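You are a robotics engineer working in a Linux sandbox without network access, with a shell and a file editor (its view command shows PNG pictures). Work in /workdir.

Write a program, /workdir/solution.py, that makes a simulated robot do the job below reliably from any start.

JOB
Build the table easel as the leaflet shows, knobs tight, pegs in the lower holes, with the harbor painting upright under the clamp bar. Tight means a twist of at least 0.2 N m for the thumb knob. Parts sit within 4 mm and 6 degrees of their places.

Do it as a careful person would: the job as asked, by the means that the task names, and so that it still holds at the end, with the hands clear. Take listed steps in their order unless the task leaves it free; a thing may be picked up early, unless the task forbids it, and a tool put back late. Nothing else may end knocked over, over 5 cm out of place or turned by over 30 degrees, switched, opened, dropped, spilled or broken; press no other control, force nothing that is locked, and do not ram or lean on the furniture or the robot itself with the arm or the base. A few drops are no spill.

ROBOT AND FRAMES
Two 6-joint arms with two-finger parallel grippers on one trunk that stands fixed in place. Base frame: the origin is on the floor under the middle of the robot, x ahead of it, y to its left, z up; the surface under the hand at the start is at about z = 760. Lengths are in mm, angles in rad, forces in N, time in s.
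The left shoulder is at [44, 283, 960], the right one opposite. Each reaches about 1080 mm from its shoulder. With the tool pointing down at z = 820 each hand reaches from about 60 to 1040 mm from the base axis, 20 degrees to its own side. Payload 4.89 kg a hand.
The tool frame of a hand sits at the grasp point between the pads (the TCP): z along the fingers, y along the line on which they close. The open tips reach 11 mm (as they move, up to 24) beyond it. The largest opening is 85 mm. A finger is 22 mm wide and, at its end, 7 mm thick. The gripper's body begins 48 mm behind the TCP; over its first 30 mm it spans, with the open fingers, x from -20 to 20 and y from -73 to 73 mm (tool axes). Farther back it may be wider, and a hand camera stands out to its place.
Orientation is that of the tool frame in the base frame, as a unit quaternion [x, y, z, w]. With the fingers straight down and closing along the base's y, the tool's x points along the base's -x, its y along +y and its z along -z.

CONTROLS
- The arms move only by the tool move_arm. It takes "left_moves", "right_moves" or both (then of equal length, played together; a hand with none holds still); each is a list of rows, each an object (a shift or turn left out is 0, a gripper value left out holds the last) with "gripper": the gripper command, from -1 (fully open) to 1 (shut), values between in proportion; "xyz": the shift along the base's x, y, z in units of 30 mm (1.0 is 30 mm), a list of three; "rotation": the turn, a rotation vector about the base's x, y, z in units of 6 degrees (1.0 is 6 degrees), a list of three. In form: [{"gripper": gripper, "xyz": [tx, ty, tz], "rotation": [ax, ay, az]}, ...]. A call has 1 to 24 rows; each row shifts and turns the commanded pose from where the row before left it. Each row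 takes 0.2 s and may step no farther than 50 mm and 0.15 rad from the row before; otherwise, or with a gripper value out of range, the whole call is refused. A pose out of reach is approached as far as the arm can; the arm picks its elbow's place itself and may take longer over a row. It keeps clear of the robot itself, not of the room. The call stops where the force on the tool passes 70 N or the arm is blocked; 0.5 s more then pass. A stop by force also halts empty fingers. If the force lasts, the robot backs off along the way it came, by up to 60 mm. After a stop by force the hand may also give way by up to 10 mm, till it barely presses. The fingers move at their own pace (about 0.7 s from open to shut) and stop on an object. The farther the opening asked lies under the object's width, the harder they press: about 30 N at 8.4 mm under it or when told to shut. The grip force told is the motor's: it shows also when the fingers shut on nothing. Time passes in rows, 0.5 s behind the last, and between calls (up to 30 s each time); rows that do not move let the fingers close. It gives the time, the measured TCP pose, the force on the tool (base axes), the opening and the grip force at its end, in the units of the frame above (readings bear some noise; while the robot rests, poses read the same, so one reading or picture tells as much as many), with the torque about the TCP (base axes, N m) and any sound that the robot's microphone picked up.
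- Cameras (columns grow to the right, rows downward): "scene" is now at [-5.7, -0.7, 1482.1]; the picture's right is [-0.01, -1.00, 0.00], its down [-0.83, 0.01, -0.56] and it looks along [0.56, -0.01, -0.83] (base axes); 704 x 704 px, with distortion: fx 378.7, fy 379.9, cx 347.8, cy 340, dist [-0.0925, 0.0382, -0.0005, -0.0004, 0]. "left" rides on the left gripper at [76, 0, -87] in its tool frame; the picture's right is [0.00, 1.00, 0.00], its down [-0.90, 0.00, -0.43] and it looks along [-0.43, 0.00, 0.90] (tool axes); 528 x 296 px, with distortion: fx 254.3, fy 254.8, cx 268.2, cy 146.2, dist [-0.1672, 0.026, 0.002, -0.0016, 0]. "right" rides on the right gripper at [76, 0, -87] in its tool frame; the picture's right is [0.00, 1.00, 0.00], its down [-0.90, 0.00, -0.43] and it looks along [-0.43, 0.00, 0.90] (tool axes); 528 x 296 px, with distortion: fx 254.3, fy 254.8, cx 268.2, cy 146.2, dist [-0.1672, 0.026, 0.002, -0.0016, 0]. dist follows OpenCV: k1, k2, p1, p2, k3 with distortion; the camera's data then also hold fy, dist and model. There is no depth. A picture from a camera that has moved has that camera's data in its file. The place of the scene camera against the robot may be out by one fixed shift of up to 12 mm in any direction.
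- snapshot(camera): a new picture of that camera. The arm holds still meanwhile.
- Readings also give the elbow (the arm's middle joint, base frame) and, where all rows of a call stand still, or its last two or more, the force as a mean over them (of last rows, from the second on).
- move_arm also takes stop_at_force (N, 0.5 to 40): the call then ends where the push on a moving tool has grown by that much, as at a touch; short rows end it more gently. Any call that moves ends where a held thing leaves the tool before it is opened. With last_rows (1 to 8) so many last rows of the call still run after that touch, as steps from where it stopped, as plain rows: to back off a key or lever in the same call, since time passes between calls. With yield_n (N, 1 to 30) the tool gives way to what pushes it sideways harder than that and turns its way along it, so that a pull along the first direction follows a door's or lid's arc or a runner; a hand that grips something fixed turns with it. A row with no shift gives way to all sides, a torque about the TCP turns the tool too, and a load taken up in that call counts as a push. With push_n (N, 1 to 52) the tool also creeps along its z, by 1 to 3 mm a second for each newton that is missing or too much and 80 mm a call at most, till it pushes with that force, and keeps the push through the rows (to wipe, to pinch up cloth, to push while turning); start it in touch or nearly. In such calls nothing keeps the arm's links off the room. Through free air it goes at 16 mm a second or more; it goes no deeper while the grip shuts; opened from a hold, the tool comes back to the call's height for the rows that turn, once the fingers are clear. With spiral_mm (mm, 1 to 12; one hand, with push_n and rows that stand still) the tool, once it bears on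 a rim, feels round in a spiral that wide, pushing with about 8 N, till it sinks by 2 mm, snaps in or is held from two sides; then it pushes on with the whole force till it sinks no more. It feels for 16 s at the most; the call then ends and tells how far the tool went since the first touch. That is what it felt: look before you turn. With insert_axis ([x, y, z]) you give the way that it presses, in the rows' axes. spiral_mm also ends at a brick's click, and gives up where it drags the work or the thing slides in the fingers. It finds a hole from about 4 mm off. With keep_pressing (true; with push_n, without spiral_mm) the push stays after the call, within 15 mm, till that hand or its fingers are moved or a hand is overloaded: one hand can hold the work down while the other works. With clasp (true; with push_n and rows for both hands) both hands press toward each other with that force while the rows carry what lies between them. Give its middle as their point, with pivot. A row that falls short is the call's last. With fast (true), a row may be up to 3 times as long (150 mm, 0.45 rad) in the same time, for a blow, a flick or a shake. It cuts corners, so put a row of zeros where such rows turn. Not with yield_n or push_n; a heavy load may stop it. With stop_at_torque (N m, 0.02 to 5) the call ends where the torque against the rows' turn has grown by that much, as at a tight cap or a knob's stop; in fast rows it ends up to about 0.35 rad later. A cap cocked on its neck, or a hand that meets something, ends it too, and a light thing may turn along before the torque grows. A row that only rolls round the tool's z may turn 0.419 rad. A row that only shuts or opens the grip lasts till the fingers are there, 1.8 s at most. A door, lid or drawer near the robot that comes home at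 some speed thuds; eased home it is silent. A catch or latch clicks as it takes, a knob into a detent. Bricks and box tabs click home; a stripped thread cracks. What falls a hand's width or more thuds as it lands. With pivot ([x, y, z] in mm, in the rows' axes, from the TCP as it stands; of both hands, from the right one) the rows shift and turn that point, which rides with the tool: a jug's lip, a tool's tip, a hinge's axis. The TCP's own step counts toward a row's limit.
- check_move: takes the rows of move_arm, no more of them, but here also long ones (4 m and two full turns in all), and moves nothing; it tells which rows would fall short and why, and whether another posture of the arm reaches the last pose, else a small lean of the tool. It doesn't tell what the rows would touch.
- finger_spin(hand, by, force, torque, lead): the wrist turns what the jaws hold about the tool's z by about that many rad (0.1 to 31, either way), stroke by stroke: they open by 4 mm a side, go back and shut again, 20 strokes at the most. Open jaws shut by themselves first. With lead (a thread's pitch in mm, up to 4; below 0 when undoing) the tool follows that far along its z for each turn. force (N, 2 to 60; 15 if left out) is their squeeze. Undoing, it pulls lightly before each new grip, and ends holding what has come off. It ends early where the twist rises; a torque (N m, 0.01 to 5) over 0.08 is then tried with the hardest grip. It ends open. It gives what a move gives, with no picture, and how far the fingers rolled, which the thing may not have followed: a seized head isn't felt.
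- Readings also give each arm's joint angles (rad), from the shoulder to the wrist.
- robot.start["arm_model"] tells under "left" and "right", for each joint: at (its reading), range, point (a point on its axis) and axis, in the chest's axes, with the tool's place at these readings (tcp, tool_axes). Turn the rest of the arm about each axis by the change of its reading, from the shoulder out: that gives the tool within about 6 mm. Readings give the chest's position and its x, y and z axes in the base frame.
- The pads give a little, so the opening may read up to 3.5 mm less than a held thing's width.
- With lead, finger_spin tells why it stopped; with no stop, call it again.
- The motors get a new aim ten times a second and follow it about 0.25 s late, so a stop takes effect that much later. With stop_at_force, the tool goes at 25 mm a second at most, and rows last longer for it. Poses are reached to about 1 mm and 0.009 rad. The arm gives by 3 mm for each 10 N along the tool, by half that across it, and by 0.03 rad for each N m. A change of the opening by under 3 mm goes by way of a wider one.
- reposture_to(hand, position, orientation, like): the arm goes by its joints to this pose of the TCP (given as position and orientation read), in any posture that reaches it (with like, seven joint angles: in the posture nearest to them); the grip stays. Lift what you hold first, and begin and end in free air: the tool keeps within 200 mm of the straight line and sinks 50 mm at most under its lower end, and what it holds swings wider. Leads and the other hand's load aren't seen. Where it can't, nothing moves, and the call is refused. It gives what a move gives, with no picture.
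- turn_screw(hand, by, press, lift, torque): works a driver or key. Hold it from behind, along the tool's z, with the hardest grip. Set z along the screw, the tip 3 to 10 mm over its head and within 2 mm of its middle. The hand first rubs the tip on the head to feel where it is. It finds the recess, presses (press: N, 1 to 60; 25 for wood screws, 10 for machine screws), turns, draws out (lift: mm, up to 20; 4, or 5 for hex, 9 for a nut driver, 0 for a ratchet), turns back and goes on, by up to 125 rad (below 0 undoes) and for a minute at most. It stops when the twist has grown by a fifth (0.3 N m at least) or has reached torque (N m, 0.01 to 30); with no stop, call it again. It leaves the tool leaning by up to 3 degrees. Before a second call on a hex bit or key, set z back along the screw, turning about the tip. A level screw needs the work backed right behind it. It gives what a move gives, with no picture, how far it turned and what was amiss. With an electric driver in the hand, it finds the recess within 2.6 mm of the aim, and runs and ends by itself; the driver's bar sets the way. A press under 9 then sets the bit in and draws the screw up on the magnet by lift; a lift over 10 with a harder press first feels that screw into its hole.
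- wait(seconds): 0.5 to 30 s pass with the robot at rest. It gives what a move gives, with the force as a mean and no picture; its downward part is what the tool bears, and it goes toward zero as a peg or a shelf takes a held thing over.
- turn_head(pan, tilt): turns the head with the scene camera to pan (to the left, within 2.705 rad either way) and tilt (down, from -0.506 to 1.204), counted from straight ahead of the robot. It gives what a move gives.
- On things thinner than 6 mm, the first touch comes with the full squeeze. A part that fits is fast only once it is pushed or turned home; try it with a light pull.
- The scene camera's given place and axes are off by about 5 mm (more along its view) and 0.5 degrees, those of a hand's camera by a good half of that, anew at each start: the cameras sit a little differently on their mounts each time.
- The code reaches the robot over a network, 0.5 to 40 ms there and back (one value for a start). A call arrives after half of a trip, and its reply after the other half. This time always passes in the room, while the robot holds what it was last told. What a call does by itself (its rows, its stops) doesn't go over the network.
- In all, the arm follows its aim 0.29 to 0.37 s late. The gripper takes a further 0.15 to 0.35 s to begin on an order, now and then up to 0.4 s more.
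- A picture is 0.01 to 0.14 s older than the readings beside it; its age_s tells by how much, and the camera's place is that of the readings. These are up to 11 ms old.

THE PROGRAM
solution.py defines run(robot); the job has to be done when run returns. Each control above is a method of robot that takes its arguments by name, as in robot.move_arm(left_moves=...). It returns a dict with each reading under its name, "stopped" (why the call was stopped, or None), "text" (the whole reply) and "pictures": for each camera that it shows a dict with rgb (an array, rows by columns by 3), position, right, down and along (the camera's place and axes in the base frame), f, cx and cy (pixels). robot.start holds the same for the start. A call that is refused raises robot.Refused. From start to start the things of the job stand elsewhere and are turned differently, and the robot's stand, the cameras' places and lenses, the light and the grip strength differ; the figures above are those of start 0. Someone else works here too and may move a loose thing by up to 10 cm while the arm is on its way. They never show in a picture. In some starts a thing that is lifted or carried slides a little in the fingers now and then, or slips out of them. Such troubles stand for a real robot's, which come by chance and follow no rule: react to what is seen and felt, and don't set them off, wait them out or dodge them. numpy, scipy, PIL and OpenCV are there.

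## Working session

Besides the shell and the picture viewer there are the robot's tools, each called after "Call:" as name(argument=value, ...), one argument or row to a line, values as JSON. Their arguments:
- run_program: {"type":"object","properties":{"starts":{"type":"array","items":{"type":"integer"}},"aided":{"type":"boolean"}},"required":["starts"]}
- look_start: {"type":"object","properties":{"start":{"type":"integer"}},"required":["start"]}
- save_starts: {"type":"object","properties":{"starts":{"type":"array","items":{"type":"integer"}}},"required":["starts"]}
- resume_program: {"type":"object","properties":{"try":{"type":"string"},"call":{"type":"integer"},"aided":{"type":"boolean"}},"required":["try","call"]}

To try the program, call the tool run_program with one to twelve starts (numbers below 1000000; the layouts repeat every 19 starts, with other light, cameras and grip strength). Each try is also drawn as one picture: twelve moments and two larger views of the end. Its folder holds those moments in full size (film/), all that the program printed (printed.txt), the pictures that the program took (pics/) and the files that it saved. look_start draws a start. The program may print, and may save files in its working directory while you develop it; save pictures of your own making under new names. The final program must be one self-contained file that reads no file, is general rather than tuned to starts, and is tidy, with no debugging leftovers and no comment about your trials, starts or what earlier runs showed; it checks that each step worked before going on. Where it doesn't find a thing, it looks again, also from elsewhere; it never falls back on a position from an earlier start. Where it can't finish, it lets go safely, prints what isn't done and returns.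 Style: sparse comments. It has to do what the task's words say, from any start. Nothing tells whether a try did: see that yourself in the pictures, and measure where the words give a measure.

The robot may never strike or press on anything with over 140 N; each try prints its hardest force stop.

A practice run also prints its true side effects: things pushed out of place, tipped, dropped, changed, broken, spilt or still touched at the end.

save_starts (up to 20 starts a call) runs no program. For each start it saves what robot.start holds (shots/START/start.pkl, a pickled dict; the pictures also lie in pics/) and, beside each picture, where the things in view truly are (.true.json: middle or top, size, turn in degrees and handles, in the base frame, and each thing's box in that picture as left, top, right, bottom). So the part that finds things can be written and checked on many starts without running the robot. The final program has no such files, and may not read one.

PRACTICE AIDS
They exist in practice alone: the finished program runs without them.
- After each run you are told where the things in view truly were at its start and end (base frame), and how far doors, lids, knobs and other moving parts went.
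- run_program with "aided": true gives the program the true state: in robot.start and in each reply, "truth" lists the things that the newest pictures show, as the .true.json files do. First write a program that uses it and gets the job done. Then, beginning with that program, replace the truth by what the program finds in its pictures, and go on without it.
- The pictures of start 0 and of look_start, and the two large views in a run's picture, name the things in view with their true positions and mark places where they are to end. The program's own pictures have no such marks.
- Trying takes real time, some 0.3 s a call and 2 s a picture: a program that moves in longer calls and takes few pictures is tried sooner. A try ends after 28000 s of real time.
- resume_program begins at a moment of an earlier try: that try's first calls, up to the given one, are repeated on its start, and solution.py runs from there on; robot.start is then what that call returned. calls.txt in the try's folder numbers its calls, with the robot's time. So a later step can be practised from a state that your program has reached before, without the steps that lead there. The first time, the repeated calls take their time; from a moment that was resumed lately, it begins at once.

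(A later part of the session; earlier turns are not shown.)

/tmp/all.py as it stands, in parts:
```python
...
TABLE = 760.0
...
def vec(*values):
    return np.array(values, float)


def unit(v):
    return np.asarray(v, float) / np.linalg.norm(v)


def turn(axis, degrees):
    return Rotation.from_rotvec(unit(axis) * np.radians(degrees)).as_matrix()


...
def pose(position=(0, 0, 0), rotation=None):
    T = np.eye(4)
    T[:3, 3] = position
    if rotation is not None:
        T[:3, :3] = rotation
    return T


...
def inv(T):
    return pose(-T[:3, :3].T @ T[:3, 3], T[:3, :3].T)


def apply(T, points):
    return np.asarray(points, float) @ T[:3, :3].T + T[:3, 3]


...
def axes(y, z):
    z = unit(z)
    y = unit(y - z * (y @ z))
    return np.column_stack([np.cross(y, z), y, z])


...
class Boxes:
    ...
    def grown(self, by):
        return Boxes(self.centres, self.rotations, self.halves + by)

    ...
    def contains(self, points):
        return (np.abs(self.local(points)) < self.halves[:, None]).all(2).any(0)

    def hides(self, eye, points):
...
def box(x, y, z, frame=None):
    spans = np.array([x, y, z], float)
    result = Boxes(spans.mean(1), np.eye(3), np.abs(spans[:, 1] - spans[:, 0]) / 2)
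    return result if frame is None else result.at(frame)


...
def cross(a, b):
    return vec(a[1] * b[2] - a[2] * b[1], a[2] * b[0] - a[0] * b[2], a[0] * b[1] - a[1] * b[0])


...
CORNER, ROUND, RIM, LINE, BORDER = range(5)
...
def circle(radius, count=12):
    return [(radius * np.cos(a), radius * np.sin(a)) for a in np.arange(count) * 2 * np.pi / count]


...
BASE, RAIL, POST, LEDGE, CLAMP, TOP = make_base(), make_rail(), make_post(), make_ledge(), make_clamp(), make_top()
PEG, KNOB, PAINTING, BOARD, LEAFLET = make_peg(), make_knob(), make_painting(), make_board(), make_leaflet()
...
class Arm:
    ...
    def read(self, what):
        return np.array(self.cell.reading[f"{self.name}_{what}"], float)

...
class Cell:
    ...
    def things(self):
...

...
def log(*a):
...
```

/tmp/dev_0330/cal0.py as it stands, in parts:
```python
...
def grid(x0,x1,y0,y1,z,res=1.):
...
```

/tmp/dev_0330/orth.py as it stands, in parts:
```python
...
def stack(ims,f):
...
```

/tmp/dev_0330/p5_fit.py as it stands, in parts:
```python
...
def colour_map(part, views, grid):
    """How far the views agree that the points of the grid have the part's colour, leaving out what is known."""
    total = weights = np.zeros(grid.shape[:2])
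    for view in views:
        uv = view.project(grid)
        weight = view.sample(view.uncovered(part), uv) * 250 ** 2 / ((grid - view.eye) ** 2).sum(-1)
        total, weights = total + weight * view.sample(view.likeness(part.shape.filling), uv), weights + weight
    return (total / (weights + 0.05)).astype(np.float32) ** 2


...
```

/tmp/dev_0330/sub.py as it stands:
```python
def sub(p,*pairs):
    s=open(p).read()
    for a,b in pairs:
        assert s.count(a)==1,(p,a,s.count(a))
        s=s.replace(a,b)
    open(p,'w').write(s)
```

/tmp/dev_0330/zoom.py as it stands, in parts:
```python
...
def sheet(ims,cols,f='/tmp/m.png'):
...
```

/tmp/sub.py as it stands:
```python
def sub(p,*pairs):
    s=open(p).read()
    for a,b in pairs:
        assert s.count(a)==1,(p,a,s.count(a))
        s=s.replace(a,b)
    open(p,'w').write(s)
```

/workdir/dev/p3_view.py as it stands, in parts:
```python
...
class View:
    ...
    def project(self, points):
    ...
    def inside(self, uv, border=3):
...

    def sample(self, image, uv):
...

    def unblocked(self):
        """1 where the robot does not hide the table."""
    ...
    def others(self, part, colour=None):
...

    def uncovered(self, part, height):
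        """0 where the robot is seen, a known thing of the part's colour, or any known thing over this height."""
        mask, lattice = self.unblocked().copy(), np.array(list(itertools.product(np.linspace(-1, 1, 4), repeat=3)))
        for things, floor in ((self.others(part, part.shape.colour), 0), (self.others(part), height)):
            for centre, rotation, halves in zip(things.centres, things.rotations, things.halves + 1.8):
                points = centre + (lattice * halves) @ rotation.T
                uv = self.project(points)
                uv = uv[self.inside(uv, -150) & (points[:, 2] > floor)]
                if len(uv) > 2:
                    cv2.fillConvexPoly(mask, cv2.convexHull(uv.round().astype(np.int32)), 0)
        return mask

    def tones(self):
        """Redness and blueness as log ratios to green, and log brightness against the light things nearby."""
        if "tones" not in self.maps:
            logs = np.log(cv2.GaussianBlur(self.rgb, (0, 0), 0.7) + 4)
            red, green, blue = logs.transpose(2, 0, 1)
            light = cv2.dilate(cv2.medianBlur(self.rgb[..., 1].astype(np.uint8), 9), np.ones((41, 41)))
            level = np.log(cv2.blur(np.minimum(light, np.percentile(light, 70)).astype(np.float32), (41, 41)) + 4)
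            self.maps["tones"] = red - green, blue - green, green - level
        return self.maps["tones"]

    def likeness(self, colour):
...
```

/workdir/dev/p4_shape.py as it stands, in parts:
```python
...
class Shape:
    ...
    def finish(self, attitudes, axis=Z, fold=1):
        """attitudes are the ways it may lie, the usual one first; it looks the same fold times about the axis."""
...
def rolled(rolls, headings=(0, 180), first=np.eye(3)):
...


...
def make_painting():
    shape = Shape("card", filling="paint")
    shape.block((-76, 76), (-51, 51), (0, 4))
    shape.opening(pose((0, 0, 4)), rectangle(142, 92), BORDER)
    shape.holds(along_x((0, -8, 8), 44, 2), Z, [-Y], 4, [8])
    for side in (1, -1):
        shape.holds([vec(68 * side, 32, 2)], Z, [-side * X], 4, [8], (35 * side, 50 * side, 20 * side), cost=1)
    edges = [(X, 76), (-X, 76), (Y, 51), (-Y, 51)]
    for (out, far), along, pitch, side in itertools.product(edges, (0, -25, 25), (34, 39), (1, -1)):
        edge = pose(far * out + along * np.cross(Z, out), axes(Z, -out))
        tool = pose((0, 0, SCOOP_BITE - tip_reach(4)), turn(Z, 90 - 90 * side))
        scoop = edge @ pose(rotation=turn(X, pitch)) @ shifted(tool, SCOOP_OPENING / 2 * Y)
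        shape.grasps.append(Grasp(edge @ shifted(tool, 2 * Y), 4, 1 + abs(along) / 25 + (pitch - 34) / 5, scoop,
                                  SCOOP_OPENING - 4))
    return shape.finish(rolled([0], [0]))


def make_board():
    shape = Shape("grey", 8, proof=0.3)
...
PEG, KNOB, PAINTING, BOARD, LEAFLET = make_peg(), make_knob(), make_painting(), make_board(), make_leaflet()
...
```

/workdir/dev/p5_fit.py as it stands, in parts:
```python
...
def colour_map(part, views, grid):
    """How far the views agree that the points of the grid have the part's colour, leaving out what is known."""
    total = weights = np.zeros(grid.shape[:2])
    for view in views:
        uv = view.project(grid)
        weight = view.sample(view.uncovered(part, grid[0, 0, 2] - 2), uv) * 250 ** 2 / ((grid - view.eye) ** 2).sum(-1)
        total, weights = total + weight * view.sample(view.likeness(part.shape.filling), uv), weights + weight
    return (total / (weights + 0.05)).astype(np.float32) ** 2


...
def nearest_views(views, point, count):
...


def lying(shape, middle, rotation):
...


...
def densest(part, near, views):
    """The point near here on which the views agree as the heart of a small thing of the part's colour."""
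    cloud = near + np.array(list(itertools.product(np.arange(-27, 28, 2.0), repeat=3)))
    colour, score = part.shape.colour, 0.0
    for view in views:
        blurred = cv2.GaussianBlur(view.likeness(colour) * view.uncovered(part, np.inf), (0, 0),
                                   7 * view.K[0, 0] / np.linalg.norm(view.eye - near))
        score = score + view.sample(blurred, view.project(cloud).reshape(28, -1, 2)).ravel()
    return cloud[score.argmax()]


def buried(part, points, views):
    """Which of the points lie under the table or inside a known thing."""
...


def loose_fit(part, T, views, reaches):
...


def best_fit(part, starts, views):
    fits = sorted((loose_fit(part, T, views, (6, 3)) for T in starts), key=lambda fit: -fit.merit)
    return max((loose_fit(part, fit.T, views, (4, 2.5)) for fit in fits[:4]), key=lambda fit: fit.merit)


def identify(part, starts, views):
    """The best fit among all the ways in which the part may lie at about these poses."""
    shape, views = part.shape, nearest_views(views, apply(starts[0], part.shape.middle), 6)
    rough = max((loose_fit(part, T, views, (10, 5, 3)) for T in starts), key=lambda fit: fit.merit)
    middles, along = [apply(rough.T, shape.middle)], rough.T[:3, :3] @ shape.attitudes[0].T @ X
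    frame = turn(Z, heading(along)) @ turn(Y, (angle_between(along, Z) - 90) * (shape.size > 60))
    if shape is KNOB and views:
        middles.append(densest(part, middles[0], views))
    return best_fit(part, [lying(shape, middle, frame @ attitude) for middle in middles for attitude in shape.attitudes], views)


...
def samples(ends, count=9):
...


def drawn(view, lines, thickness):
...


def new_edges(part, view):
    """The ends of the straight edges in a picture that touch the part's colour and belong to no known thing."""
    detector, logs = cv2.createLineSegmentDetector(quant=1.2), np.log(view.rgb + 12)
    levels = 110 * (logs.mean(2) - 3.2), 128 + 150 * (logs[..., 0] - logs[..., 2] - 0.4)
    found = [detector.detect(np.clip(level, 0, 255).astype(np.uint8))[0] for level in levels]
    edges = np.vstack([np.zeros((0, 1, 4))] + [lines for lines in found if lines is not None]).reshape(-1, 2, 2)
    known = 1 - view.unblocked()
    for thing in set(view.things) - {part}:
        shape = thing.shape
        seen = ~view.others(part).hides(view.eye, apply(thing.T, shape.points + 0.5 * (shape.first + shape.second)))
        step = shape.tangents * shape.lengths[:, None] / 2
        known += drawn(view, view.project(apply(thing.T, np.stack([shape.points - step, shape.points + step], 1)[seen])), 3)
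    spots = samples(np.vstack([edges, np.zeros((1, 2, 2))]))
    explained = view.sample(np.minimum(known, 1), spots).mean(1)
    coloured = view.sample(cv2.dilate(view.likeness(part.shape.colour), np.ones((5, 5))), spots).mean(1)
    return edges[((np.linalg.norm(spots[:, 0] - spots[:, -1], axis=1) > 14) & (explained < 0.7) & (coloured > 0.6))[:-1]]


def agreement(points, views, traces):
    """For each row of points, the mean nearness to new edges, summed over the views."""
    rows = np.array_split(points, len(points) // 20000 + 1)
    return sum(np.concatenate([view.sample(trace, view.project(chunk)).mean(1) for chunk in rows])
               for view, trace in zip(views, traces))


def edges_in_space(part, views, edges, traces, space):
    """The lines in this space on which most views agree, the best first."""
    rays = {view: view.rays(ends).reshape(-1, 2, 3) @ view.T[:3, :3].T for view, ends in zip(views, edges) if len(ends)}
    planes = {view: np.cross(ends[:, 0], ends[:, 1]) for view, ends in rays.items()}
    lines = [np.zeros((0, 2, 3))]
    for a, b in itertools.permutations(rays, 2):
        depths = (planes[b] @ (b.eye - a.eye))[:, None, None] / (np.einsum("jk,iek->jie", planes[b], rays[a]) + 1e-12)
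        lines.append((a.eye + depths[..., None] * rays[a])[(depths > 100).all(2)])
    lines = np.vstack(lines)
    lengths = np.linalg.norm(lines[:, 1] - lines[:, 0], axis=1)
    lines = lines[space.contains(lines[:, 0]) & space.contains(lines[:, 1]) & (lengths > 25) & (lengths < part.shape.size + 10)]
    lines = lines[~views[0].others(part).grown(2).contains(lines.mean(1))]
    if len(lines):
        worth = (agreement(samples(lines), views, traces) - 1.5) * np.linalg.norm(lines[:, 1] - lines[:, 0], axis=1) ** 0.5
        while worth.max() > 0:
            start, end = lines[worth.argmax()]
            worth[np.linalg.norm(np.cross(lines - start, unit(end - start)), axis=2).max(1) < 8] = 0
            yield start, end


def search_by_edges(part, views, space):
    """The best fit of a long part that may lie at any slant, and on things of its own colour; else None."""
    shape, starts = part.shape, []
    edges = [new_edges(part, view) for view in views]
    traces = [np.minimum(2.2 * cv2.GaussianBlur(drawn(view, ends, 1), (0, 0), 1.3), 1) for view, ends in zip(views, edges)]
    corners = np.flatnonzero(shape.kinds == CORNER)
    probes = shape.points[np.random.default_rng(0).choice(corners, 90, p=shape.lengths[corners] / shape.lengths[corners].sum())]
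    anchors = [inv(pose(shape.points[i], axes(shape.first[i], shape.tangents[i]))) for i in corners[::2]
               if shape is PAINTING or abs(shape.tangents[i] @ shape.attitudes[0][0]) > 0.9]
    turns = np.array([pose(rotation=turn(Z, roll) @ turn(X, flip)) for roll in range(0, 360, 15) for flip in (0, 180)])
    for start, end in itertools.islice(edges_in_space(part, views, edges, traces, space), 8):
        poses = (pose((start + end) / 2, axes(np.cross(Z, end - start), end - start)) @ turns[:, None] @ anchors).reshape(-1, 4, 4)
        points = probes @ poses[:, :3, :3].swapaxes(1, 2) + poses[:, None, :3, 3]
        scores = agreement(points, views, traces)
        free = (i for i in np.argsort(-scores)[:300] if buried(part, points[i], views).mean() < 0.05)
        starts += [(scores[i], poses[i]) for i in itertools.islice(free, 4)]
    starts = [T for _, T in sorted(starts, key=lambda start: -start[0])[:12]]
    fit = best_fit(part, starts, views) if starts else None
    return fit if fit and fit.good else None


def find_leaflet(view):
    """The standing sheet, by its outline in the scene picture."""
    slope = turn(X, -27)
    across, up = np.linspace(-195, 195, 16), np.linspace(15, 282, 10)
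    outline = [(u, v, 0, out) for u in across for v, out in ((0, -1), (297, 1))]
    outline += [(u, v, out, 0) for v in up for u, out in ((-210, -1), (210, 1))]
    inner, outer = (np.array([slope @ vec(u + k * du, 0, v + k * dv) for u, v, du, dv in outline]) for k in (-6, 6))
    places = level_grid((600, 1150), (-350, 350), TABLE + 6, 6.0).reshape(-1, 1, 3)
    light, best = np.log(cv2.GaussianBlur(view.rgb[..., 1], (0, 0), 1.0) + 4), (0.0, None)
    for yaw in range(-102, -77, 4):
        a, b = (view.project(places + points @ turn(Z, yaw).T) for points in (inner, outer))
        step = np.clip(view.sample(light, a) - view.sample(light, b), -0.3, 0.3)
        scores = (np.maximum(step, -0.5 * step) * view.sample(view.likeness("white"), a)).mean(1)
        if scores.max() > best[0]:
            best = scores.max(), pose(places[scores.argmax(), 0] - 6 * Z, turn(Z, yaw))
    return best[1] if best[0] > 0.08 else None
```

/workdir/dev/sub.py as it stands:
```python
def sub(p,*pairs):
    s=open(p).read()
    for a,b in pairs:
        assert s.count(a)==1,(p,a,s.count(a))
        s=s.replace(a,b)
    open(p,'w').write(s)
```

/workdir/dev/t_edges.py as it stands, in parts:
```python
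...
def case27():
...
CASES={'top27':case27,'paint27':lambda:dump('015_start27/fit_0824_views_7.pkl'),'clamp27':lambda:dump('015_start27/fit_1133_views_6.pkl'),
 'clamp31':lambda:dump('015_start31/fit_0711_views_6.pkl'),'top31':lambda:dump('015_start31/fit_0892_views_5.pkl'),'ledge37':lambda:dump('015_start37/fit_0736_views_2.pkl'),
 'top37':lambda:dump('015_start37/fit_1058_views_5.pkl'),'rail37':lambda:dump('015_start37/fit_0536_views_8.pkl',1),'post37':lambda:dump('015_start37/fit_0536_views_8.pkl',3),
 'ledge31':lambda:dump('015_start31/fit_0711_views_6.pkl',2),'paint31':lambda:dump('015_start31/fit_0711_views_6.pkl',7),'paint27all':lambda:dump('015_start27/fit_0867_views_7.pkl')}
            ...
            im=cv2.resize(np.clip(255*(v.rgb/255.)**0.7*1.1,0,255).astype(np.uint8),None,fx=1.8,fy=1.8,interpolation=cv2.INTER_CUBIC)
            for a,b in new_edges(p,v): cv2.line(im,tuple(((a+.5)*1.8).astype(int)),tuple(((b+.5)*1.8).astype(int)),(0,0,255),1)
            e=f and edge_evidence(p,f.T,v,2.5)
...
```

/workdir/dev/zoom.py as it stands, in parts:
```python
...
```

View /tmp/m.png

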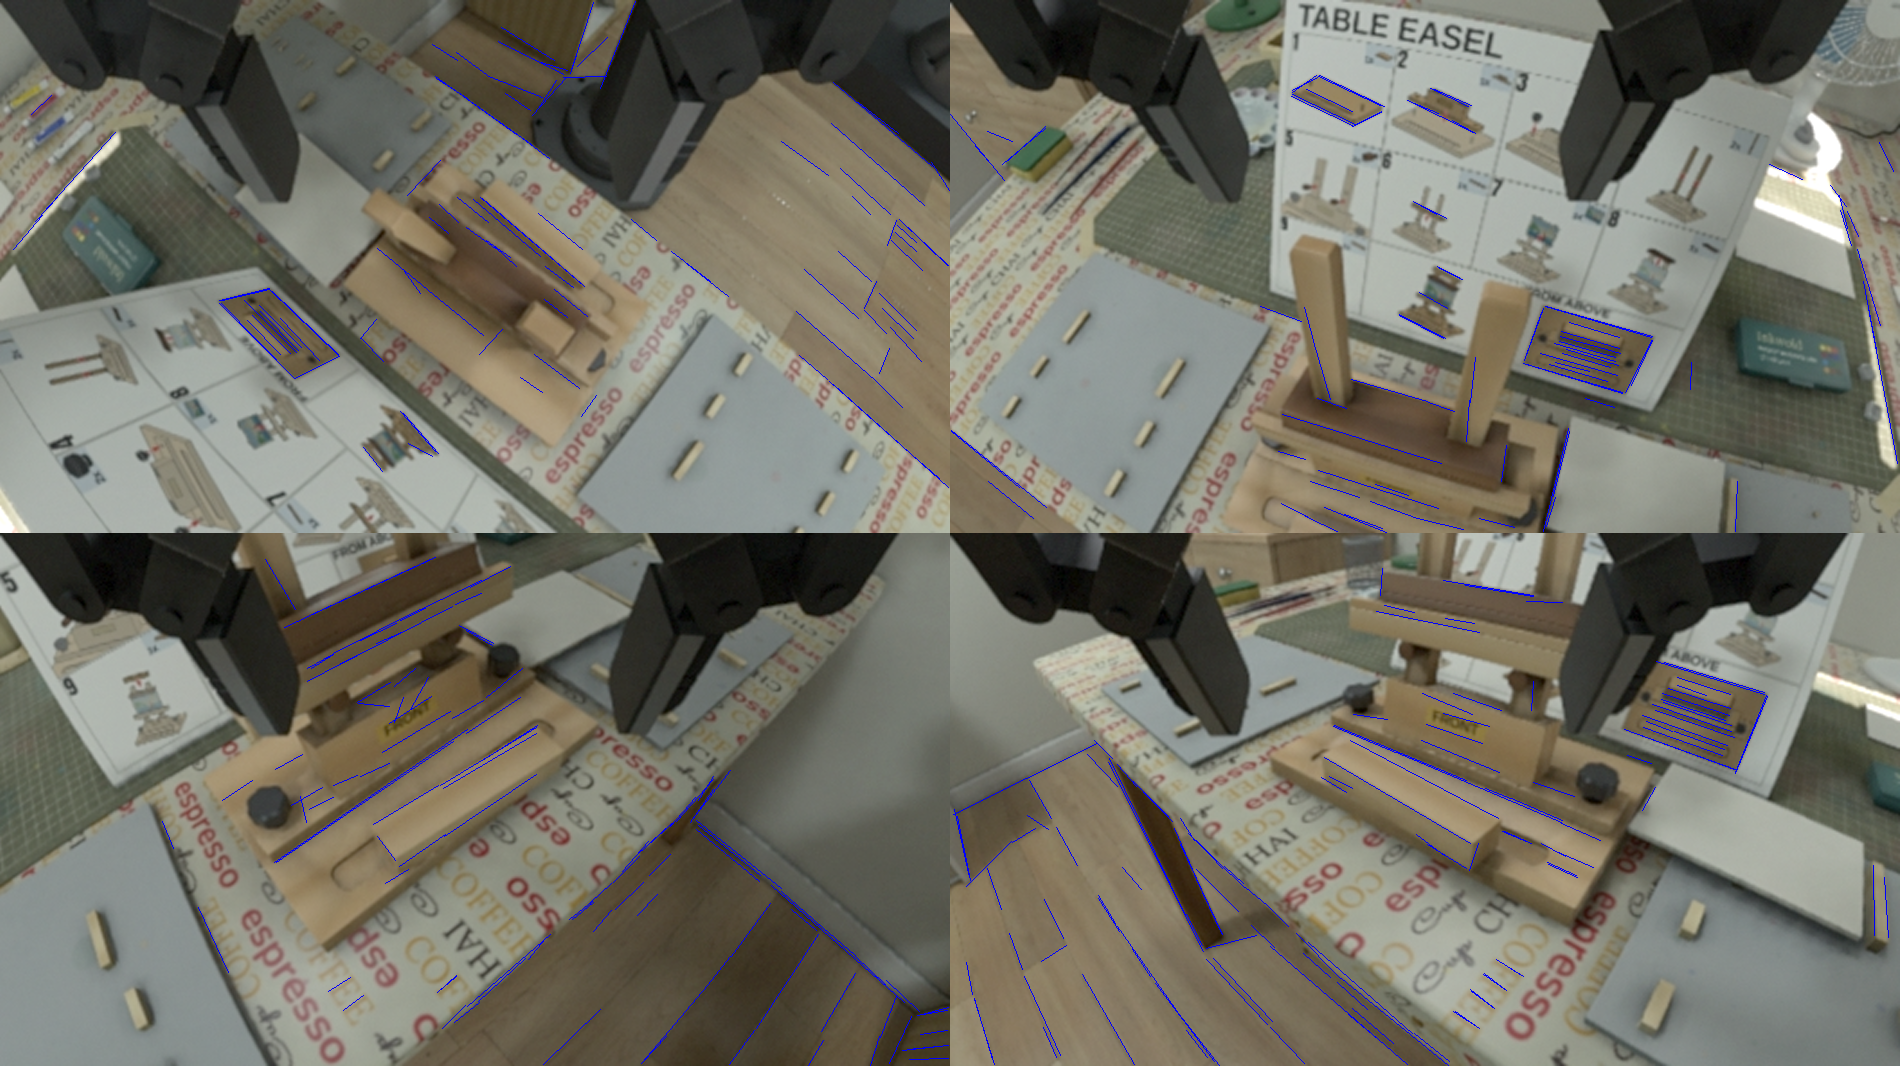

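```bash
cd /workdir; export OMP_NUM_THREADS=1; cat > /tmp/e5.py <<'E'
exec(open('dev/sub.py').read())
s=open('dev/p5_fit.py').read()
a=s.index('def new_edges('); b=s.index('def agreement(')
s=s[:a]+'''def new_edges(part, view):
    """The straight edges that touch the part's colour and belong to no known thing, and a map of nearness to them."""
    detector, logs = cv2.createLineSegmentDetector(quant=1.2), np.log(view.rgb + 12)
    levels = 110 * (logs.mean(2) - 3.2), 128 + 150 * (logs[..., 0] - logs[..., 2] - 0.4)
    found = [detector.detect(np.clip(level, 0, 255).astype(np.uint8))[0] for level in levels]
    edges = np.vstack([[[[0, 0, 1, 1]]]] + [lines for lines in found if lines is not None]).reshape(-1, 2, 2)
    hidden = 1 - view.unblocked() * view.clear_of(view.others(None, LEAFLET.colour))
    known = hidden.copy()
    for thing in set(view.things) - {part}:
        shape = thing.shape
        seen = ~view.others(part).hides(view.eye, apply(thing.T, shape.points + 0.5 * (shape.first + shape.second)))
        step = shape.tangents * shape.lengths[:, None] / 2
        known += drawn(view, view.project(apply(thing.T, np.stack([shape.points - step, shape.points + step], 1)[seen])), 3)
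    spots, spans = samples(edges), edges[:, 1] - edges[:, 0]
    lengths = np.linalg.norm(spans, axis=1)
    across = (spans[:, ::-1] * (2, -2) / lengths[:, None])[:, None]
    contrast = np.abs((view.sample(logs, spots + across) - view.sample(logs, spots - across)).mean(1)).max(1)
    coloured = cv2.dilate(view.likeness(part.shape.colour), np.ones((5, 5)))
    edges = edges[(lengths > 12) & (contrast > 0.07) & (view.sample(np.minimum(known, 1), spots).mean(1) < 0.7)
                  & (view.sample(coloured, spots).mean(1) > 0.6)]
    nearness = np.minimum(2.2 * cv2.GaussianBlur(drawn(view, edges, 1), (0, 0), 1.3), 1)
    return edges, nearness - 0.4 * (1 - coloured) * view.unblocked() * view.clear_of(view.others(part))


'''+s[b:]
open('dev/p5_fit.py','w').write(s)
sub('dev/p5_fit.py',
('''    edges = [new_edges(part, view) for view in views]
    traces = [np.minimum(2.2 * cv2.GaussianBlur(drawn(view, ends, 1), (0, 0), 1.3), 1) for view, ends in zip(views, edges)]
''','''    edges, traces = zip(*(new_edges(part, view) for view in views))
'''),
('view.others(None, LEAFLET.colour)','view.others(part, LEAFLET.colour)'),
('''        starts += [(scores[i], poses[i]) for i in itertools.islice(free, 4)]
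    starts = [T for _, T in sorted(starts, key=lambda start: -start[0])[:12]]
''','''        starts += [poses[i] for i in itertools.islice(free, 3)]
'''))
s=open('dev/p3_view.py').read()
a=s.index('    def uncovered('); b=s.index('    def tones(')
s=s[:a]+'''    def clear_of(self, things, height=0.0):
        """0 where what these boxes have over the height is seen, else 1."""
        mask = np.ones(self.size[::-1], np.float32)
        lattice = np.array(list(itertools.product(np.linspace(-1, 1, 4), repeat=3)))
        for centre, rotation, halves in zip(things.centres, things.rotations, things.halves + 1.8):
            points = centre + (lattice * halves) @ rotation.T
            uv = self.project(points)
            uv = uv[self.inside(uv, -150) & (points[:, 2] > height)]
            if len(uv) > 2:
                cv2.fillConvexPoly(mask, cv2.convexHull(uv.round().astype(np.int32)), 0)
        return mask

    def uncovered(self, part):
        """1 where neither the robot nor another known thing of the part's colour is seen."""
        return self.unblocked() * self.clear_of(self.others(part, part.shape.colour))

'''+s[b:]
open('dev/p3_view.py','w').write(s)
sub('dev/p5_fit.py',
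('''        weight = view.sample(view.uncovered(part, grid[0, 0, 2] - 2), uv) * 250 ** 2 / ((grid - view.eye) ** 2).sum(-1)
''','''        free = view.uncovered(part) * view.clear_of(view.others(part), grid[0, 0, 2] - 2)
        weight = view.sample(free, uv) * 250 ** 2 / ((grid - view.eye) ** 2).sum(-1)
'''),
('view.uncovered(part, np.inf)','view.uncovered(part)'))
sub('dev/t_edges.py',('for a,b in new_edges(p,v):','for a,b in new_edges(p,v)[0]:'))
sub('dev/p4_shape.py',('''    return shape.finish(rolled([0], [0]))


def make_board''','''    return shape.finish(rolled([0, 180], [0]))


def make_board'''))
E
python /tmp/e5.py; python dev/t_edges.py; python dev/t_edges.py top27
```

```text
top27 4 None place [700. 100. 775.] 4.8s
paint27 4 0.78 0.75 merit 782 len 1614 [ 788.04 -103.64  782.57] place [ 779.06 -136.74  775.  ] 7.8s
clamp27 4 None place [769.16 106.82 775.  ] 7.2s
clamp31 4 0.63 0.62 merit 617 len 1672 [ 698.92 -117.44  800.05] place [ 715.26 -153.66  775.  ] 7.0s
top31 4 0.70 0.70 merit 356 len 875 [633.34  77.   787.07] place [677.96 117.24 775.  ] 5.3s
ledge37 4 0.81 0.76 merit 943 len 1514 [842.78 245.45 772.73] place [700.57 229.02 775.  ] 7.6s
top37 4 0.79 0.78 merit 1073 len 1597 [777.88 -57.95 769.72] place [715.42 -56.06 775.  ] 6.0s
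rail37 4 0.49 0.43 merit 298 len 1161 [655.48 -53.88 806.58] place [655.61 -52.79 807.21] 10.7s
post37 4 None place [678.64 -98.8  911.93] 9.6s
ledge31 4 None place [755.12  -3.08 878.06] 6.5s
paint31 4 None place [762.21  -4.47 933.05] 7.9s
paint27all 16 0.77 0.73 merit 1386 len 2940 [ 788.03 -103.8   782.87] place [ 779.06 -136.74  775.  ] 48.2s
top27 4 None place [700. 100. 775.] 5.3s
```

View /tmp/m.png

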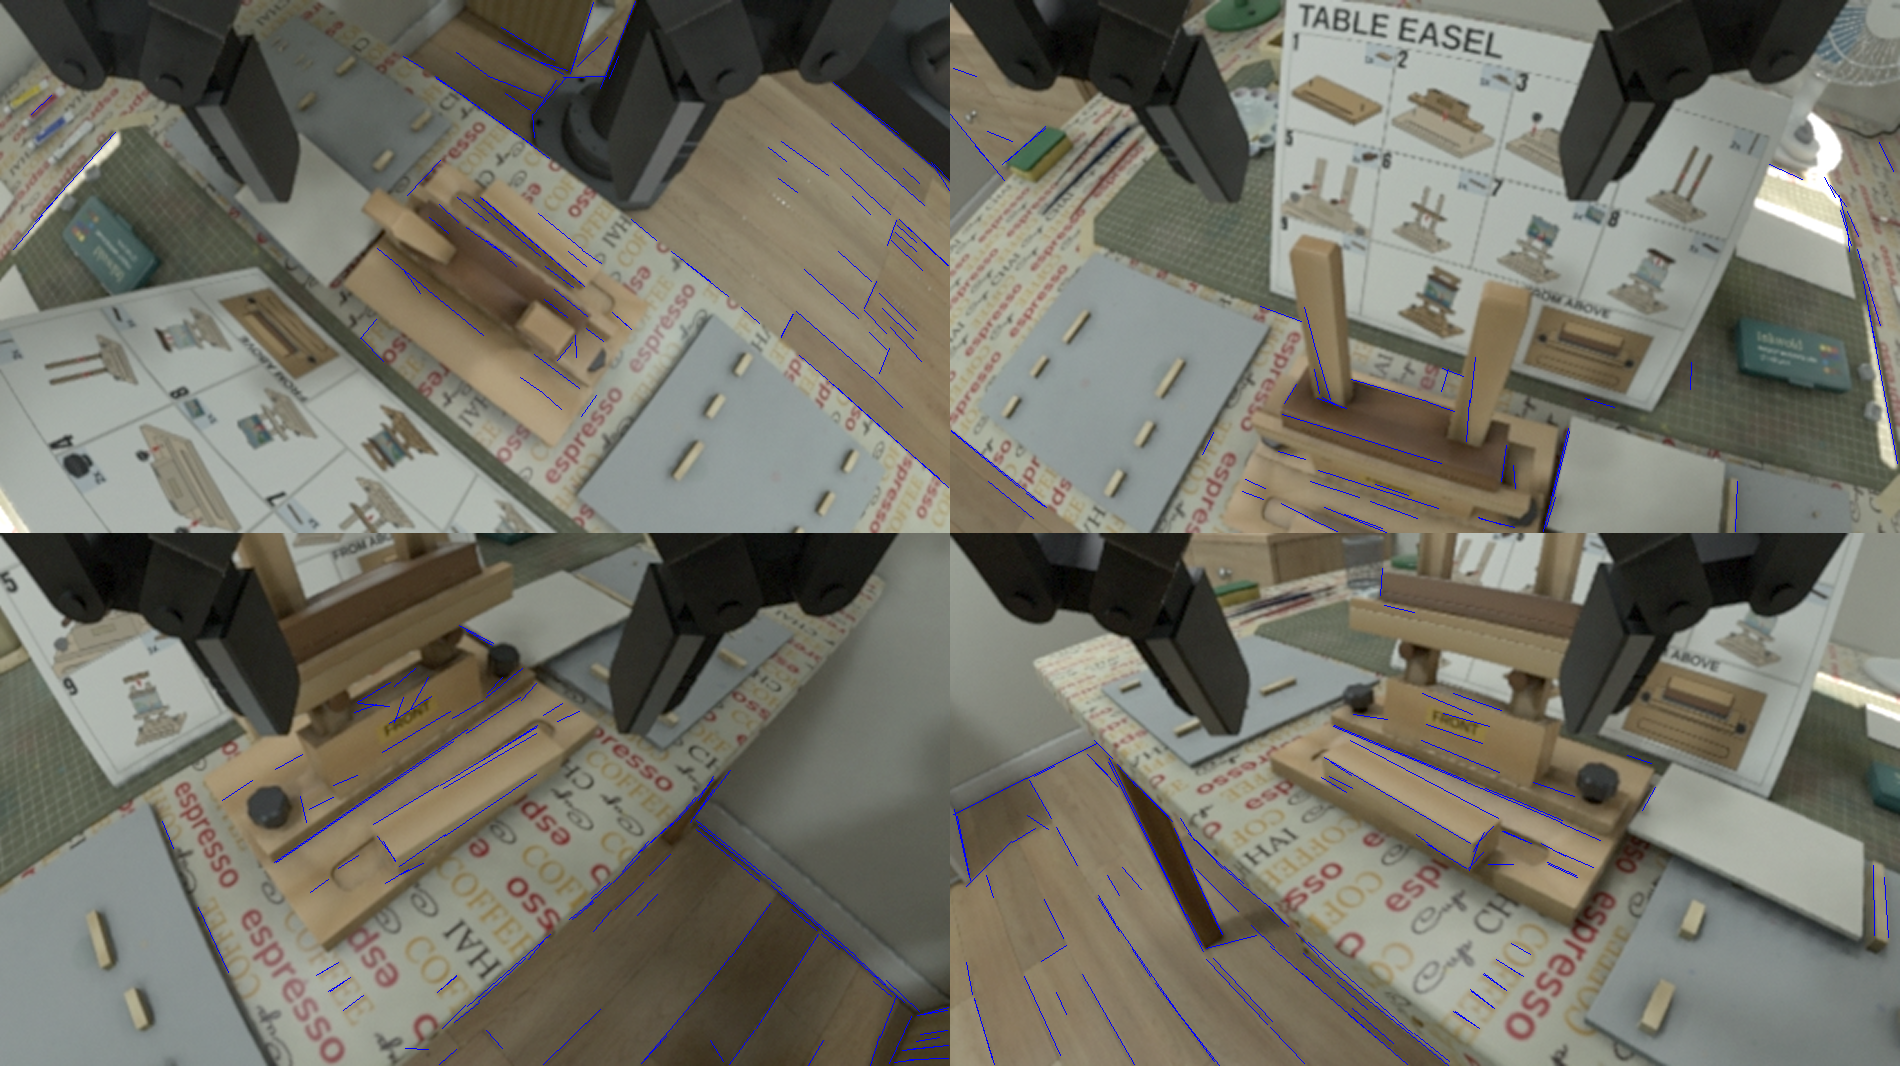

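```bash
cd /workdir; export OMP_NUM_THREADS=1; cat > /tmp/t1.py <<'E'
__name__='x'
exec(open('/workdir/dev/t_edges.py').read())
_bf=best_fit
def best_fit(part,starts,views):
    for T in starts:
        f=loose_fit(part,T,views,(6,3)); print('  ',apply(T,part.shape.middle),T[:3,2],'->',apply(f.T,part.shape.middle),f.T[:3,2],'%.2f %.2f %d %d'%(f.support,f.weakest,f.merit,f.length))
    return _bf(part,starts,views)
_e=edges_in_space
def edges_in_space(*a):
    for s,e in _e(*a): print('line',s,e); yield s,e
for n in sys.argv[1:]:
    p,vs,place=CASES[n]()
    space=box(place[0]+vec(-260,260),place[1]+vec(-260,260),(TABLE-3,TABLE+320))
    f=search_by_edges(p,vs,space); print(f and apply(f.T,p.shape.middle))
E
python /tmp/t1.py top27 clamp27
```

```text
line [680.16 164.18 799.67] [673.25  34.15 799.85]
line [706.68 217.25 784.16] [713.09  83.63 783.34]
line [709.54  75.47 819.74] [708.66 113.87 818.7 ]
line [689.73 105.49 818.01] [687.21  44.32 820.25]
line [661.35 142.95 823.19] [660.33  90.82 823.93]
line [718.59  64.59 842.26] [717.32 100.96 843.65]
line [501.55  10.39 801.54] [513.75  58.5  856.41]
line [681.91 163.93 804.74] [677.76  37.4  812.36]
   [693.59 108.36 806.75] [-0.26  0.01 -0.97] -> [693.81 105.52 806.16] [-0.33  0.02 -0.94] 0.24 0.11 -48 497
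   [692.94  93.25 793.14] [ 0.86 -0.05  0.5 ] -> [693.2   91.23 793.64] [ 0.86 -0.04  0.5 ] 0.28 0.17 -2 142
   [693.05  98.3  806.76] [-0.26  0.01 -0.97] -> [693.69  99.91 805.9 ] [-0.36  0.03 -0.93] 0.25 0.11 -37 454
   [695.95  99.3  790.44] [ 0.26  0.02 -0.97] -> [695.31  99.4  792.  ] [ 0.44  0.04 -0.9 ] 0.28 0.11 -7 536
   [698.32  99.39 794.44] [-0.    0.01 -1.  ] -> [696.75  97.25 793.67] [-0.1  -0.02 -0.99] 0.20 0.11 -89 536
   [698.8   89.33 794.38] [-0.    0.01 -1.  ] -> [697.08  88.84 794.24] [-0.08 -0.01 -1.  ] 0.20 0.12 -81 535
   [697.08 139.35 804.  ] [-1.   -0.02 -0.  ] -> [694.17 138.83 803.82] [-0.98  0.05  0.21] 0.21 0.12 -21 240
   [698.22  89.01 805.36] [-1.   -0.02 -0.  ] -> [694.6   89.48 807.98] [-1.    0.03  0.05] 0.24 0.14 -12 199
   [694.74  99.09 808.41] [-0.97 -0.02  0.26] -> [692.3   96.64 809.67] [-0.96  0.05  0.27] 0.28 0.18 -4 202
   [696.31 104.21 801.51] [0.5  0.01 0.87] -> [694.78 104.31 800.13] [ 0.62 -0.03  0.78] 0.31 0.16 2 189
   [695.89  94.15 801.87] [0.5  0.01 0.87] -> [694.17  92.27 800.63] [ 0.62 -0.03  0.79] 0.32 0.17 2 187
   [692.42 109.36 800.22] [ 0.86 -0.05 -0.5 ] -> [692.59 109.47 798.83] [ 0.75 -0.03 -0.66] 0.26 0.14 -21 586
   [671.64 106.4  809.71] [-1.    0.02  0.  ] -> [667.18 100.19 810.44] [-0.98  0.03  0.19] 0.35 0.20 14 285
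   [676.58  76.19 817.51] [-0.87  0.01 -0.5 ] -> [676.13  75.64 821.96] [-0.9   0.05 -0.43] 0.28 0.12 -14 453
   [671.83 116.47 809.56] [-1.    0.02  0.  ] -> [668.78 116.79 811.26] [-0.97  0.06  0.25] 0.31 0.12 3 306
   [703.35  92.75 832.68] [ 0.97  0.04 -0.26] -> [702.75  92.38 832.37] [ 0.97  0.02 -0.25] 0.16 0.13 -130 549
   [703.7   82.69 832.29] [ 0.97  0.04 -0.26] -> [703.75  82.5  829.94] [ 0.99  0.06 -0.13] 0.21 0.19 -85 538
   [703.87  77.66 832.1 ] [-0.97 -0.04  0.26] -> [705.96  74.86 829.68] [-1.   -0.03  0.02] 0.26 0.22 -10 277
   [486.79  23.86 815.73] [ 0.64  0.5  -0.58] -> [485.5   21.64 816.37] [ 0.62  0.49 -0.62] 0.14 0.08 -130 632
   [485.13  17.31 808.26] [ 0.64  0.5  -0.58] -> [485.    16.28 809.25] [ 0.57  0.53 -0.63] 0.12 0.04 -138 624
   [494.26  53.34 849.35] [-0.64 -0.5   0.58] -> [494.44  51.78 849.87] [-0.57 -0.51  0.64] 0.18 0.13 -76 656
   [693.64  94.52 797.87] [-0.   -0.06 -1.  ] -> [691.85  95.62 795.78] [-0.19 -0.05 -0.98] 0.18 0.10 -112 561
   [694.3  114.63 796.66] [-0.   -0.06 -1.  ] -> [692.62 115.48 795.06] [-0.14 -0.05 -0.99] 0.20 0.09 -88 563
   [693.97 104.58 797.27] [-0.   -0.06 -1.  ] -> [691.72 104.53 794.98] [-0.2  -0.06 -0.98] 0.19 0.10 -105 562
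None
line [738.43  97.23 893.15] [741.14  58.32 887.54]
line [739.   100.65 883.99] [737.54 135.42 895.3 ]
line [739.49  28.81 863.5 ] [731.87  70.52 859.69]
line [772.14 174.84 895.64] [732.14 176.92 910.54]
line [738.2  116.03 883.69] [741.76  66.2  886.4 ]
line [760.67  99.33 876.17] [774.6  157.97 889.62]
line [736.99 105.14 908.24] [738.19 118.74 885.29]
line [737.2   92.16 882.52] [744.69 188.85 909.99]
   [746.48 125.49 876.51] [ 1.    0.07 -0.  ] -> [744.4  126.83 876.32] [ 0.98  0.07 -0.16] 0.00 0.18 -223 568
   [733.49 105.15 871.81] [-0.97 -0.03 -0.26] -> [738.23 104.01 869.42] [-0.79  0.05 -0.61] 0.00 0.13 -218 553
   [735.54  75.73 867.57] [-0.97 -0.03 -0.26] -> [736.09  76.21 865.62] [-0.96 -0.06 -0.26] 0.00 0.11 -246 529
   [731.88 122.57 874.87] [-0.97  0.04 -0.25] -> [732.04 118.23 870.95] [-0.96  0.04 -0.29] 0.00 0.14 -280 618
   [751.92 112.24 877.07] [-0.01  0.31 -0.95] -> [751.25 106.99 875.39] [-0.02  0.3  -0.96] 0.00 0.28 -224 791
   [760.08  84.62 882.71] [ 0.01 -0.31  0.95] -> [758.09  85.75 885.67] [ 0.01 -0.27  0.96] 0.00 0.16 -376 955
   [733.64  52.26 838.57] [ 0.86  0.11 -0.5 ] -> [736.5   46.89 844.08] [ 0.86  0.02 -0.5 ] 0.00 0.08 -302 549
   [746.65  62.66 871.02] [ 0.95  0.15 -0.26] -> [748.08  66.02 869.55] [ 0.97  0.17 -0.17] 0.00 0.10 -319 622
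   [743.1   82.13 869.25] [ 0.95  0.15 -0.26] -> [744.19  83.26 870.46] [ 0.97  0.15 -0.21] 0.00 0.17 -217 482
   [805.22 150.79 878.2 ] [0.35 0.24 0.91] -> [802.65 148.49 877.01] [0.39 0.24 0.89] 0.10 0.09 -387 1583
   [693.41 163.38 918.07] [-0.35 -0.24 -0.91] -> [695.34 158.51 916.07] [-0.35 -0.19 -0.92] 0.16 0.14 -155 960
   [798.72 153.03 874.66] [-0.35  0.02 -0.94] -> [795.82 152.61 876.11] [-0.33  0.09 -0.94] 0.12 0.09 -418 1938
   [739.87 120.03 866.85] [ 0.87  0.03 -0.5 ] -> [740.7  119.38 863.61] [ 0.89  0.03 -0.46] 0.00 0.09 -202 525
   [757.89 126.65 873.18] [ 0.   -0.05 -1.  ] -> [756.87 123.15 873.43] [ 0.04 -0.05 -1.  ] 0.00 0.14 -495 1071
   [760.36  92.03 875.06] [-0.    0.05  1.  ] -> [758.28  93.81 874.64] [-0.07  0.02  1.  ] 0.00 0.15 -369 963
   [750.77  86.28 857.09] [ 0.53  0.07 -0.85] -> [748.92  87.21 852.23] [ 0.4   0.17 -0.9 ] 0.00 0.18 -168 430
   [763.23  83.36 856.92] [ 0.95 -0.17 -0.25] -> [761.8   86.23 852.39] [ 0.94 -0.13 -0.32] 0.00 0.10 -239 522
   [751.5  105.54 863.59] [ 0.3   0.14 -0.94] -> [750.69 107.27 859.11] [ 0.2   0.25 -0.95] 0.00 0.14 -189 459
   [746.09  94.53 898.45] [ 1.   -0.09  0.  ] -> [745.18  93.95 896.52] [ 0.99 -0.11 -0.03] 0.00 0.16 -246 629
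   [744.31 138.23 895.36] [0.98 0.14 0.13] -> [743.24 136.83 896.  ] [0.97 0.19 0.12] 0.00 0.11 -427 953
   [760.99 105.83 885.3 ] [ 0.48 -0.27  0.83] -> [761.11 106.86 886.86] [ 0.43 -0.27  0.86] 0.00 0.12 -393 914
   [760.25  96.31 882.59] [ 0.48 -0.27  0.83] -> [760.19  97.29 883.51] [ 0.45 -0.28  0.85] 0.00 0.11 -376 868
   [752.3  113.61 878.51] [ 0.02  0.27 -0.96] -> [747.39 112.47 881.68] [ 0.02  0.24 -0.97] 0.00 0.20 -230 676
None
```

```bash
cd /workdir; export OMP_NUM_THREADS=1; cat > /tmp/e6.py <<'E'
exec(open('dev/sub.py').read())
s=open('dev/p5_fit.py').read()
a=s.index('def agreement('); b=s.index('def find_leaflet(')
s=s[:a]+'''def edges_in_space(part, views, edges, traces, space):
    """The lines in this space on which most views agree, the best first."""
    rays = {view: view.rays(ends).reshape(-1, 2, 3) @ view.T[:3, :3].T for view, ends in zip(views, edges) if len(ends)}
    planes = {view: np.cross(ends[:, 0], ends[:, 1]) for view, ends in rays.items()}
    lines = [np.zeros((0, 2, 3))]
    for a, b in itertools.permutations(rays, 2):
        depths = (planes[b] @ (b.eye - a.eye))[:, None, None] / (np.einsum("jk,iek->jie", planes[b], rays[a]) + 1e-12)
        lines.append((a.eye + depths[..., None] * rays[a])[(depths > 100).all(2)])
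    lines = np.vstack(lines)
    lines = lines[space.contains(lines[:, 0]) & space.contains(lines[:, 1])]
    lengths = np.linalg.norm(lines[:, 1] - lines[:, 0], axis=1)
    keep = (lengths > 25) & (lengths < part.shape.size + 10) & ~views[0].others(part).grown(3).contains(lines.mean(1))
    lines, lengths = lines[keep][:30000], lengths[keep][:30000]
    if len(lines):
        votes = sum(view.sample(trace, view.project(samples(lines))).mean(1) for view, trace in zip(views, traces))
        worth = (votes - 1.5) * np.sqrt(lengths)
        while worth.max() > 0:
            start, end = lines[worth.argmax()]
            worth[np.linalg.norm(np.cross(lines - start, unit(end - start)), axis=2).max(1) < 8] = 0
            yield start, end


def poses_along(part, start, end, views, traces):
    """The likeliest poses that put an edge of the part on this line and let it rest on something."""
    shape, things = part.shape, views[0].others(part)
    corners = np.flatnonzero(shape.kinds == CORNER)
    anchors = [inv(pose(shape.points[i], axes(shape.first[i], shape.tangents[i]))) for i in corners[::2]
               if shape is PAINTING or abs(shape.tangents[i] @ shape.attitudes[0][0]) > 0.9]
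    turns = np.array([pose(rotation=turn(Z, roll) @ turn(X, flip)) for roll in range(0, 360, 15) for flip in (0, 180)])
    poses = (pose((start + end) / 2, axes(np.cross(Z, end - start), end - start)) @ turns[:, None] @ anchors).reshape(-1, 4, 4)
    probes, scores, found = np.random.default_rng(0).choice(corners, 80, replace=False), 0.0, []
    points = shape.points[probes] @ poses[:, :3, :3].swapaxes(1, 2) + poses[:, None, :3, 3]
    for view, trace in zip(views, traces):
        sight = (view.eye - poses[:, None, :3, 3]) @ poses[:, :3, :3] - shape.points[probes]
        seen = np.maximum((sight * shape.first[probes]).sum(2), (sight * shape.second[probes]).sum(2)) > 0
        scores = scores + (view.sample(trace, view.project(points)) * seen).sum(1)
    for i in np.argsort(-scores)[:1000]:
        middle = apply(poses[i], shape.middle)
        if len(found) < 5 and all(np.linalg.norm(np.cross(middle - other, unit(end - start))) > 6 for other, _ in found):
            resting = points[i, :, 2].min() < TABLE + 20 or things.grown(5).contains(points[i]).any()
            if resting and buried(part, points[i], views).mean() < 0.05:
                found.append((middle, poses[i]))
    return [T for _, T in found]


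def search_by_edges(part, views, space):
    """The best fit of a long part that may lie at any slant, and on things of its own colour; else None."""
    starts, (edges, traces) = [], zip(*(new_edges(part, view) for view in views))
    for start, end in itertools.islice(edges_in_space(part, views, edges, traces, space), 10):
        near = nearest_views(views, (start + end) / 2, 6)
        starts += poses_along(part, start, end, near, [traces[views.index(view)] for view in near]) if near else []
    fits = [loose_fit(part, T, nearest_views(views, apply(T, part.shape.middle), 6), (8, 4, 2.5)) for T in starts]
    fits = [identify(part, [fit.T], views) for fit in sorted(fits, key=lambda fit: -fit.merit)[:3]] + fits
    return max((fit for fit in fits if fit.good), key=lambda fit: fit.merit, default=None)


'''+s[b:]
open('dev/p5_fit.py','w').write(s)
sub('dev/p5_fit.py',('''def best_fit(part, starts, views):
    fits = sorted((loose_fit(part, T, views, (6, 3)) for T in starts), key=lambda fit: -fit.merit)
    return max((loose_fit(part, fit.T, views, (4, 2.5)) for fit in fits[:4]), key=lambda fit: fit.merit)


''',''),
('''    return best_fit(part, [lying(shape, middle, frame @ attitude) for middle in middles for attitude in shape.attitudes], views)
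''','''    fits = sorted((loose_fit(part, lying(shape, middle, frame @ attitude), views, (6, 3))
                   for middle in middles for attitude in shape.attitudes), key=lambda fit: -fit.merit)
    return max((loose_fit(part, fit.T, views, (4, 2.5)) for fit in fits[:4]), key=lambda fit: fit.merit)
'''))
E
python /tmp/e6.py; python dev/t_edges.py
```

```text
top27 4 None place [700. 100. 775.] 16.1s
paint27 4 0.79 0.75 merit 782 len 1614 [ 788.04 -103.64  782.58] place [ 779.06 -136.74  775.  ] 19.4s
clamp27 4 None place [769.16 106.82 775.  ] 22.0s
clamp31 4 0.63 0.62 merit 619 len 1671 [ 698.92 -117.44  800.05] place [ 715.26 -153.66  775.  ] 24.0s
top31 4 0.71 0.70 merit 357 len 875 [633.33  77.   787.07] place [677.96 117.24 775.  ] 17.5s
ledge37 4 0.81 0.76 merit 942 len 1514 [842.78 245.45 772.73] place [700.57 229.02 775.  ] 28.0s
top37 4 0.80 0.79 merit 1075 len 1596 [777.9  -57.94 769.69] place [715.42 -56.06 775.  ] 18.1s
rail37 4 0.49 0.43 merit 299 len 1179 [655.49 -53.87 806.57] place [655.61 -52.79 807.21] 27.5s
post37 4 None place [678.64 -98.8  911.93] 24.5s
ledge31 4 None place [755.12  -3.08 878.06] 24.1s
paint31 4 None place [762.21  -4.47 933.05] 18.7s
paint27all 16 0.79 0.75 merit 1093 len 2247 [ 788.08 -103.84  782.56] place [ 779.06 -136.74  775.  ] 41.1s
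```

```bash
cd /workdir; export OMP_NUM_THREADS=1; cat > /tmp/t1.py <<'E'
__name__='x'
exec(open('/workdir/dev/t_edges.py').read())
p,vs,place=case27()
f=identify(p,[lying(TOP,vec(662,100,791),turn(Z,y)) for y in (-83,-90,-97)],vs)
space=box(place[0]+vec(-260,260),place[1]+vec(-260,260),(TABLE-3,TABLE+320))
edges,traces=zip(*(new_edges(p,v) for v in vs))
for s,e in itertools.islice(edges_in_space(p,vs,edges,traces,space),3):
    print('line',s,e)
    for T in poses_along(p,s,e,vs,traces):
        g=loose_fit(p,T,vs,(8,4,2.5)); print('  ',apply(T,TOP.middle),T[:3,2],'->',apply(g.T,TOP.middle),g.T[:3,2],'%.2f %.2f %d %d'%(g.support,g.weakest,g.merit,g.length))
ims=[]
for v,t in zip(vs,traces):
    im=cv2.resize(np.dstack([np.clip(100+155*t,0,255).astype(np.uint8)]*3),None,fx=1.8,fy=1.8)
    for q in (v.project(apply(f.T,TOP.points[TOP.kinds==CORNER]))+.5)*1.8: cv2.circle(im,tuple(q.astype(int)),1,(255,0,0),-1)
    ims.append(im[::-1,::-1])
sheet(ims,2)
E
python /tmp/t1.py
```

```text
line [680.16 164.18 799.67] [673.25  34.15 799.85]
   [692.94  93.25 793.14] [ 0.86 -0.05  0.5 ] -> [693.35  90.86 794.39] [ 0.84 -0.04  0.54] 0.31 0.18 2 170
   [694.57 103.26 802.28] [ 0.5  -0.03  0.87] -> [694.53  99.95 798.92] [ 0.68 -0.03  0.74] 0.32 0.15 3 188
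   [662.99 104.92 788.75] [-0. -0. -1.] -> [662.76  99.8  789.71] [-0.01 -0.   -1.  ] 0.28 0.18 -104 638
   [658.84  95.07 797.24] [-0.5   0.03 -0.87] -> [661.89  99.62 791.56] [-0.23  0.03 -0.97] 0.27 0.18 -96 645
line [706.68 217.25 784.16] [713.09  83.63 783.34]
   [697.35 119.65 772.56] [ 0.   -0.01  1.  ] -> [702.01 127.95 767.89] [0.03 0.   1.  ] 0.47 0.28 13 79
   [697.35 114.47 794.21] [-0.96 -0.04 -0.26] -> [696.15 113.02 791.7 ] [-0.86  0.02 -0.51] 0.00 0.08 -96 213
line [709.54  75.47 819.74] [708.66 113.87 818.7 ]
   [701.68 129.31 801.74] [ 0.5  -0.01 -0.87] -> [697.46 126.54 804.67] [ 0.1  -0.05 -0.99] 0.22 0.11 -82 612
   [694.3  129.29 807.27] [ 0.   -0.03 -1.  ] -> [696.05 127.12 805.26] [-0.04 -0.07 -1.  ] 0.23 0.11 -76 616
   [706.16 130.34 835.94] [0.71 0.04 0.71] -> [705.51 130.14 835.05] [0.48 0.1  0.87] 0.26 0.16 -13 330
```

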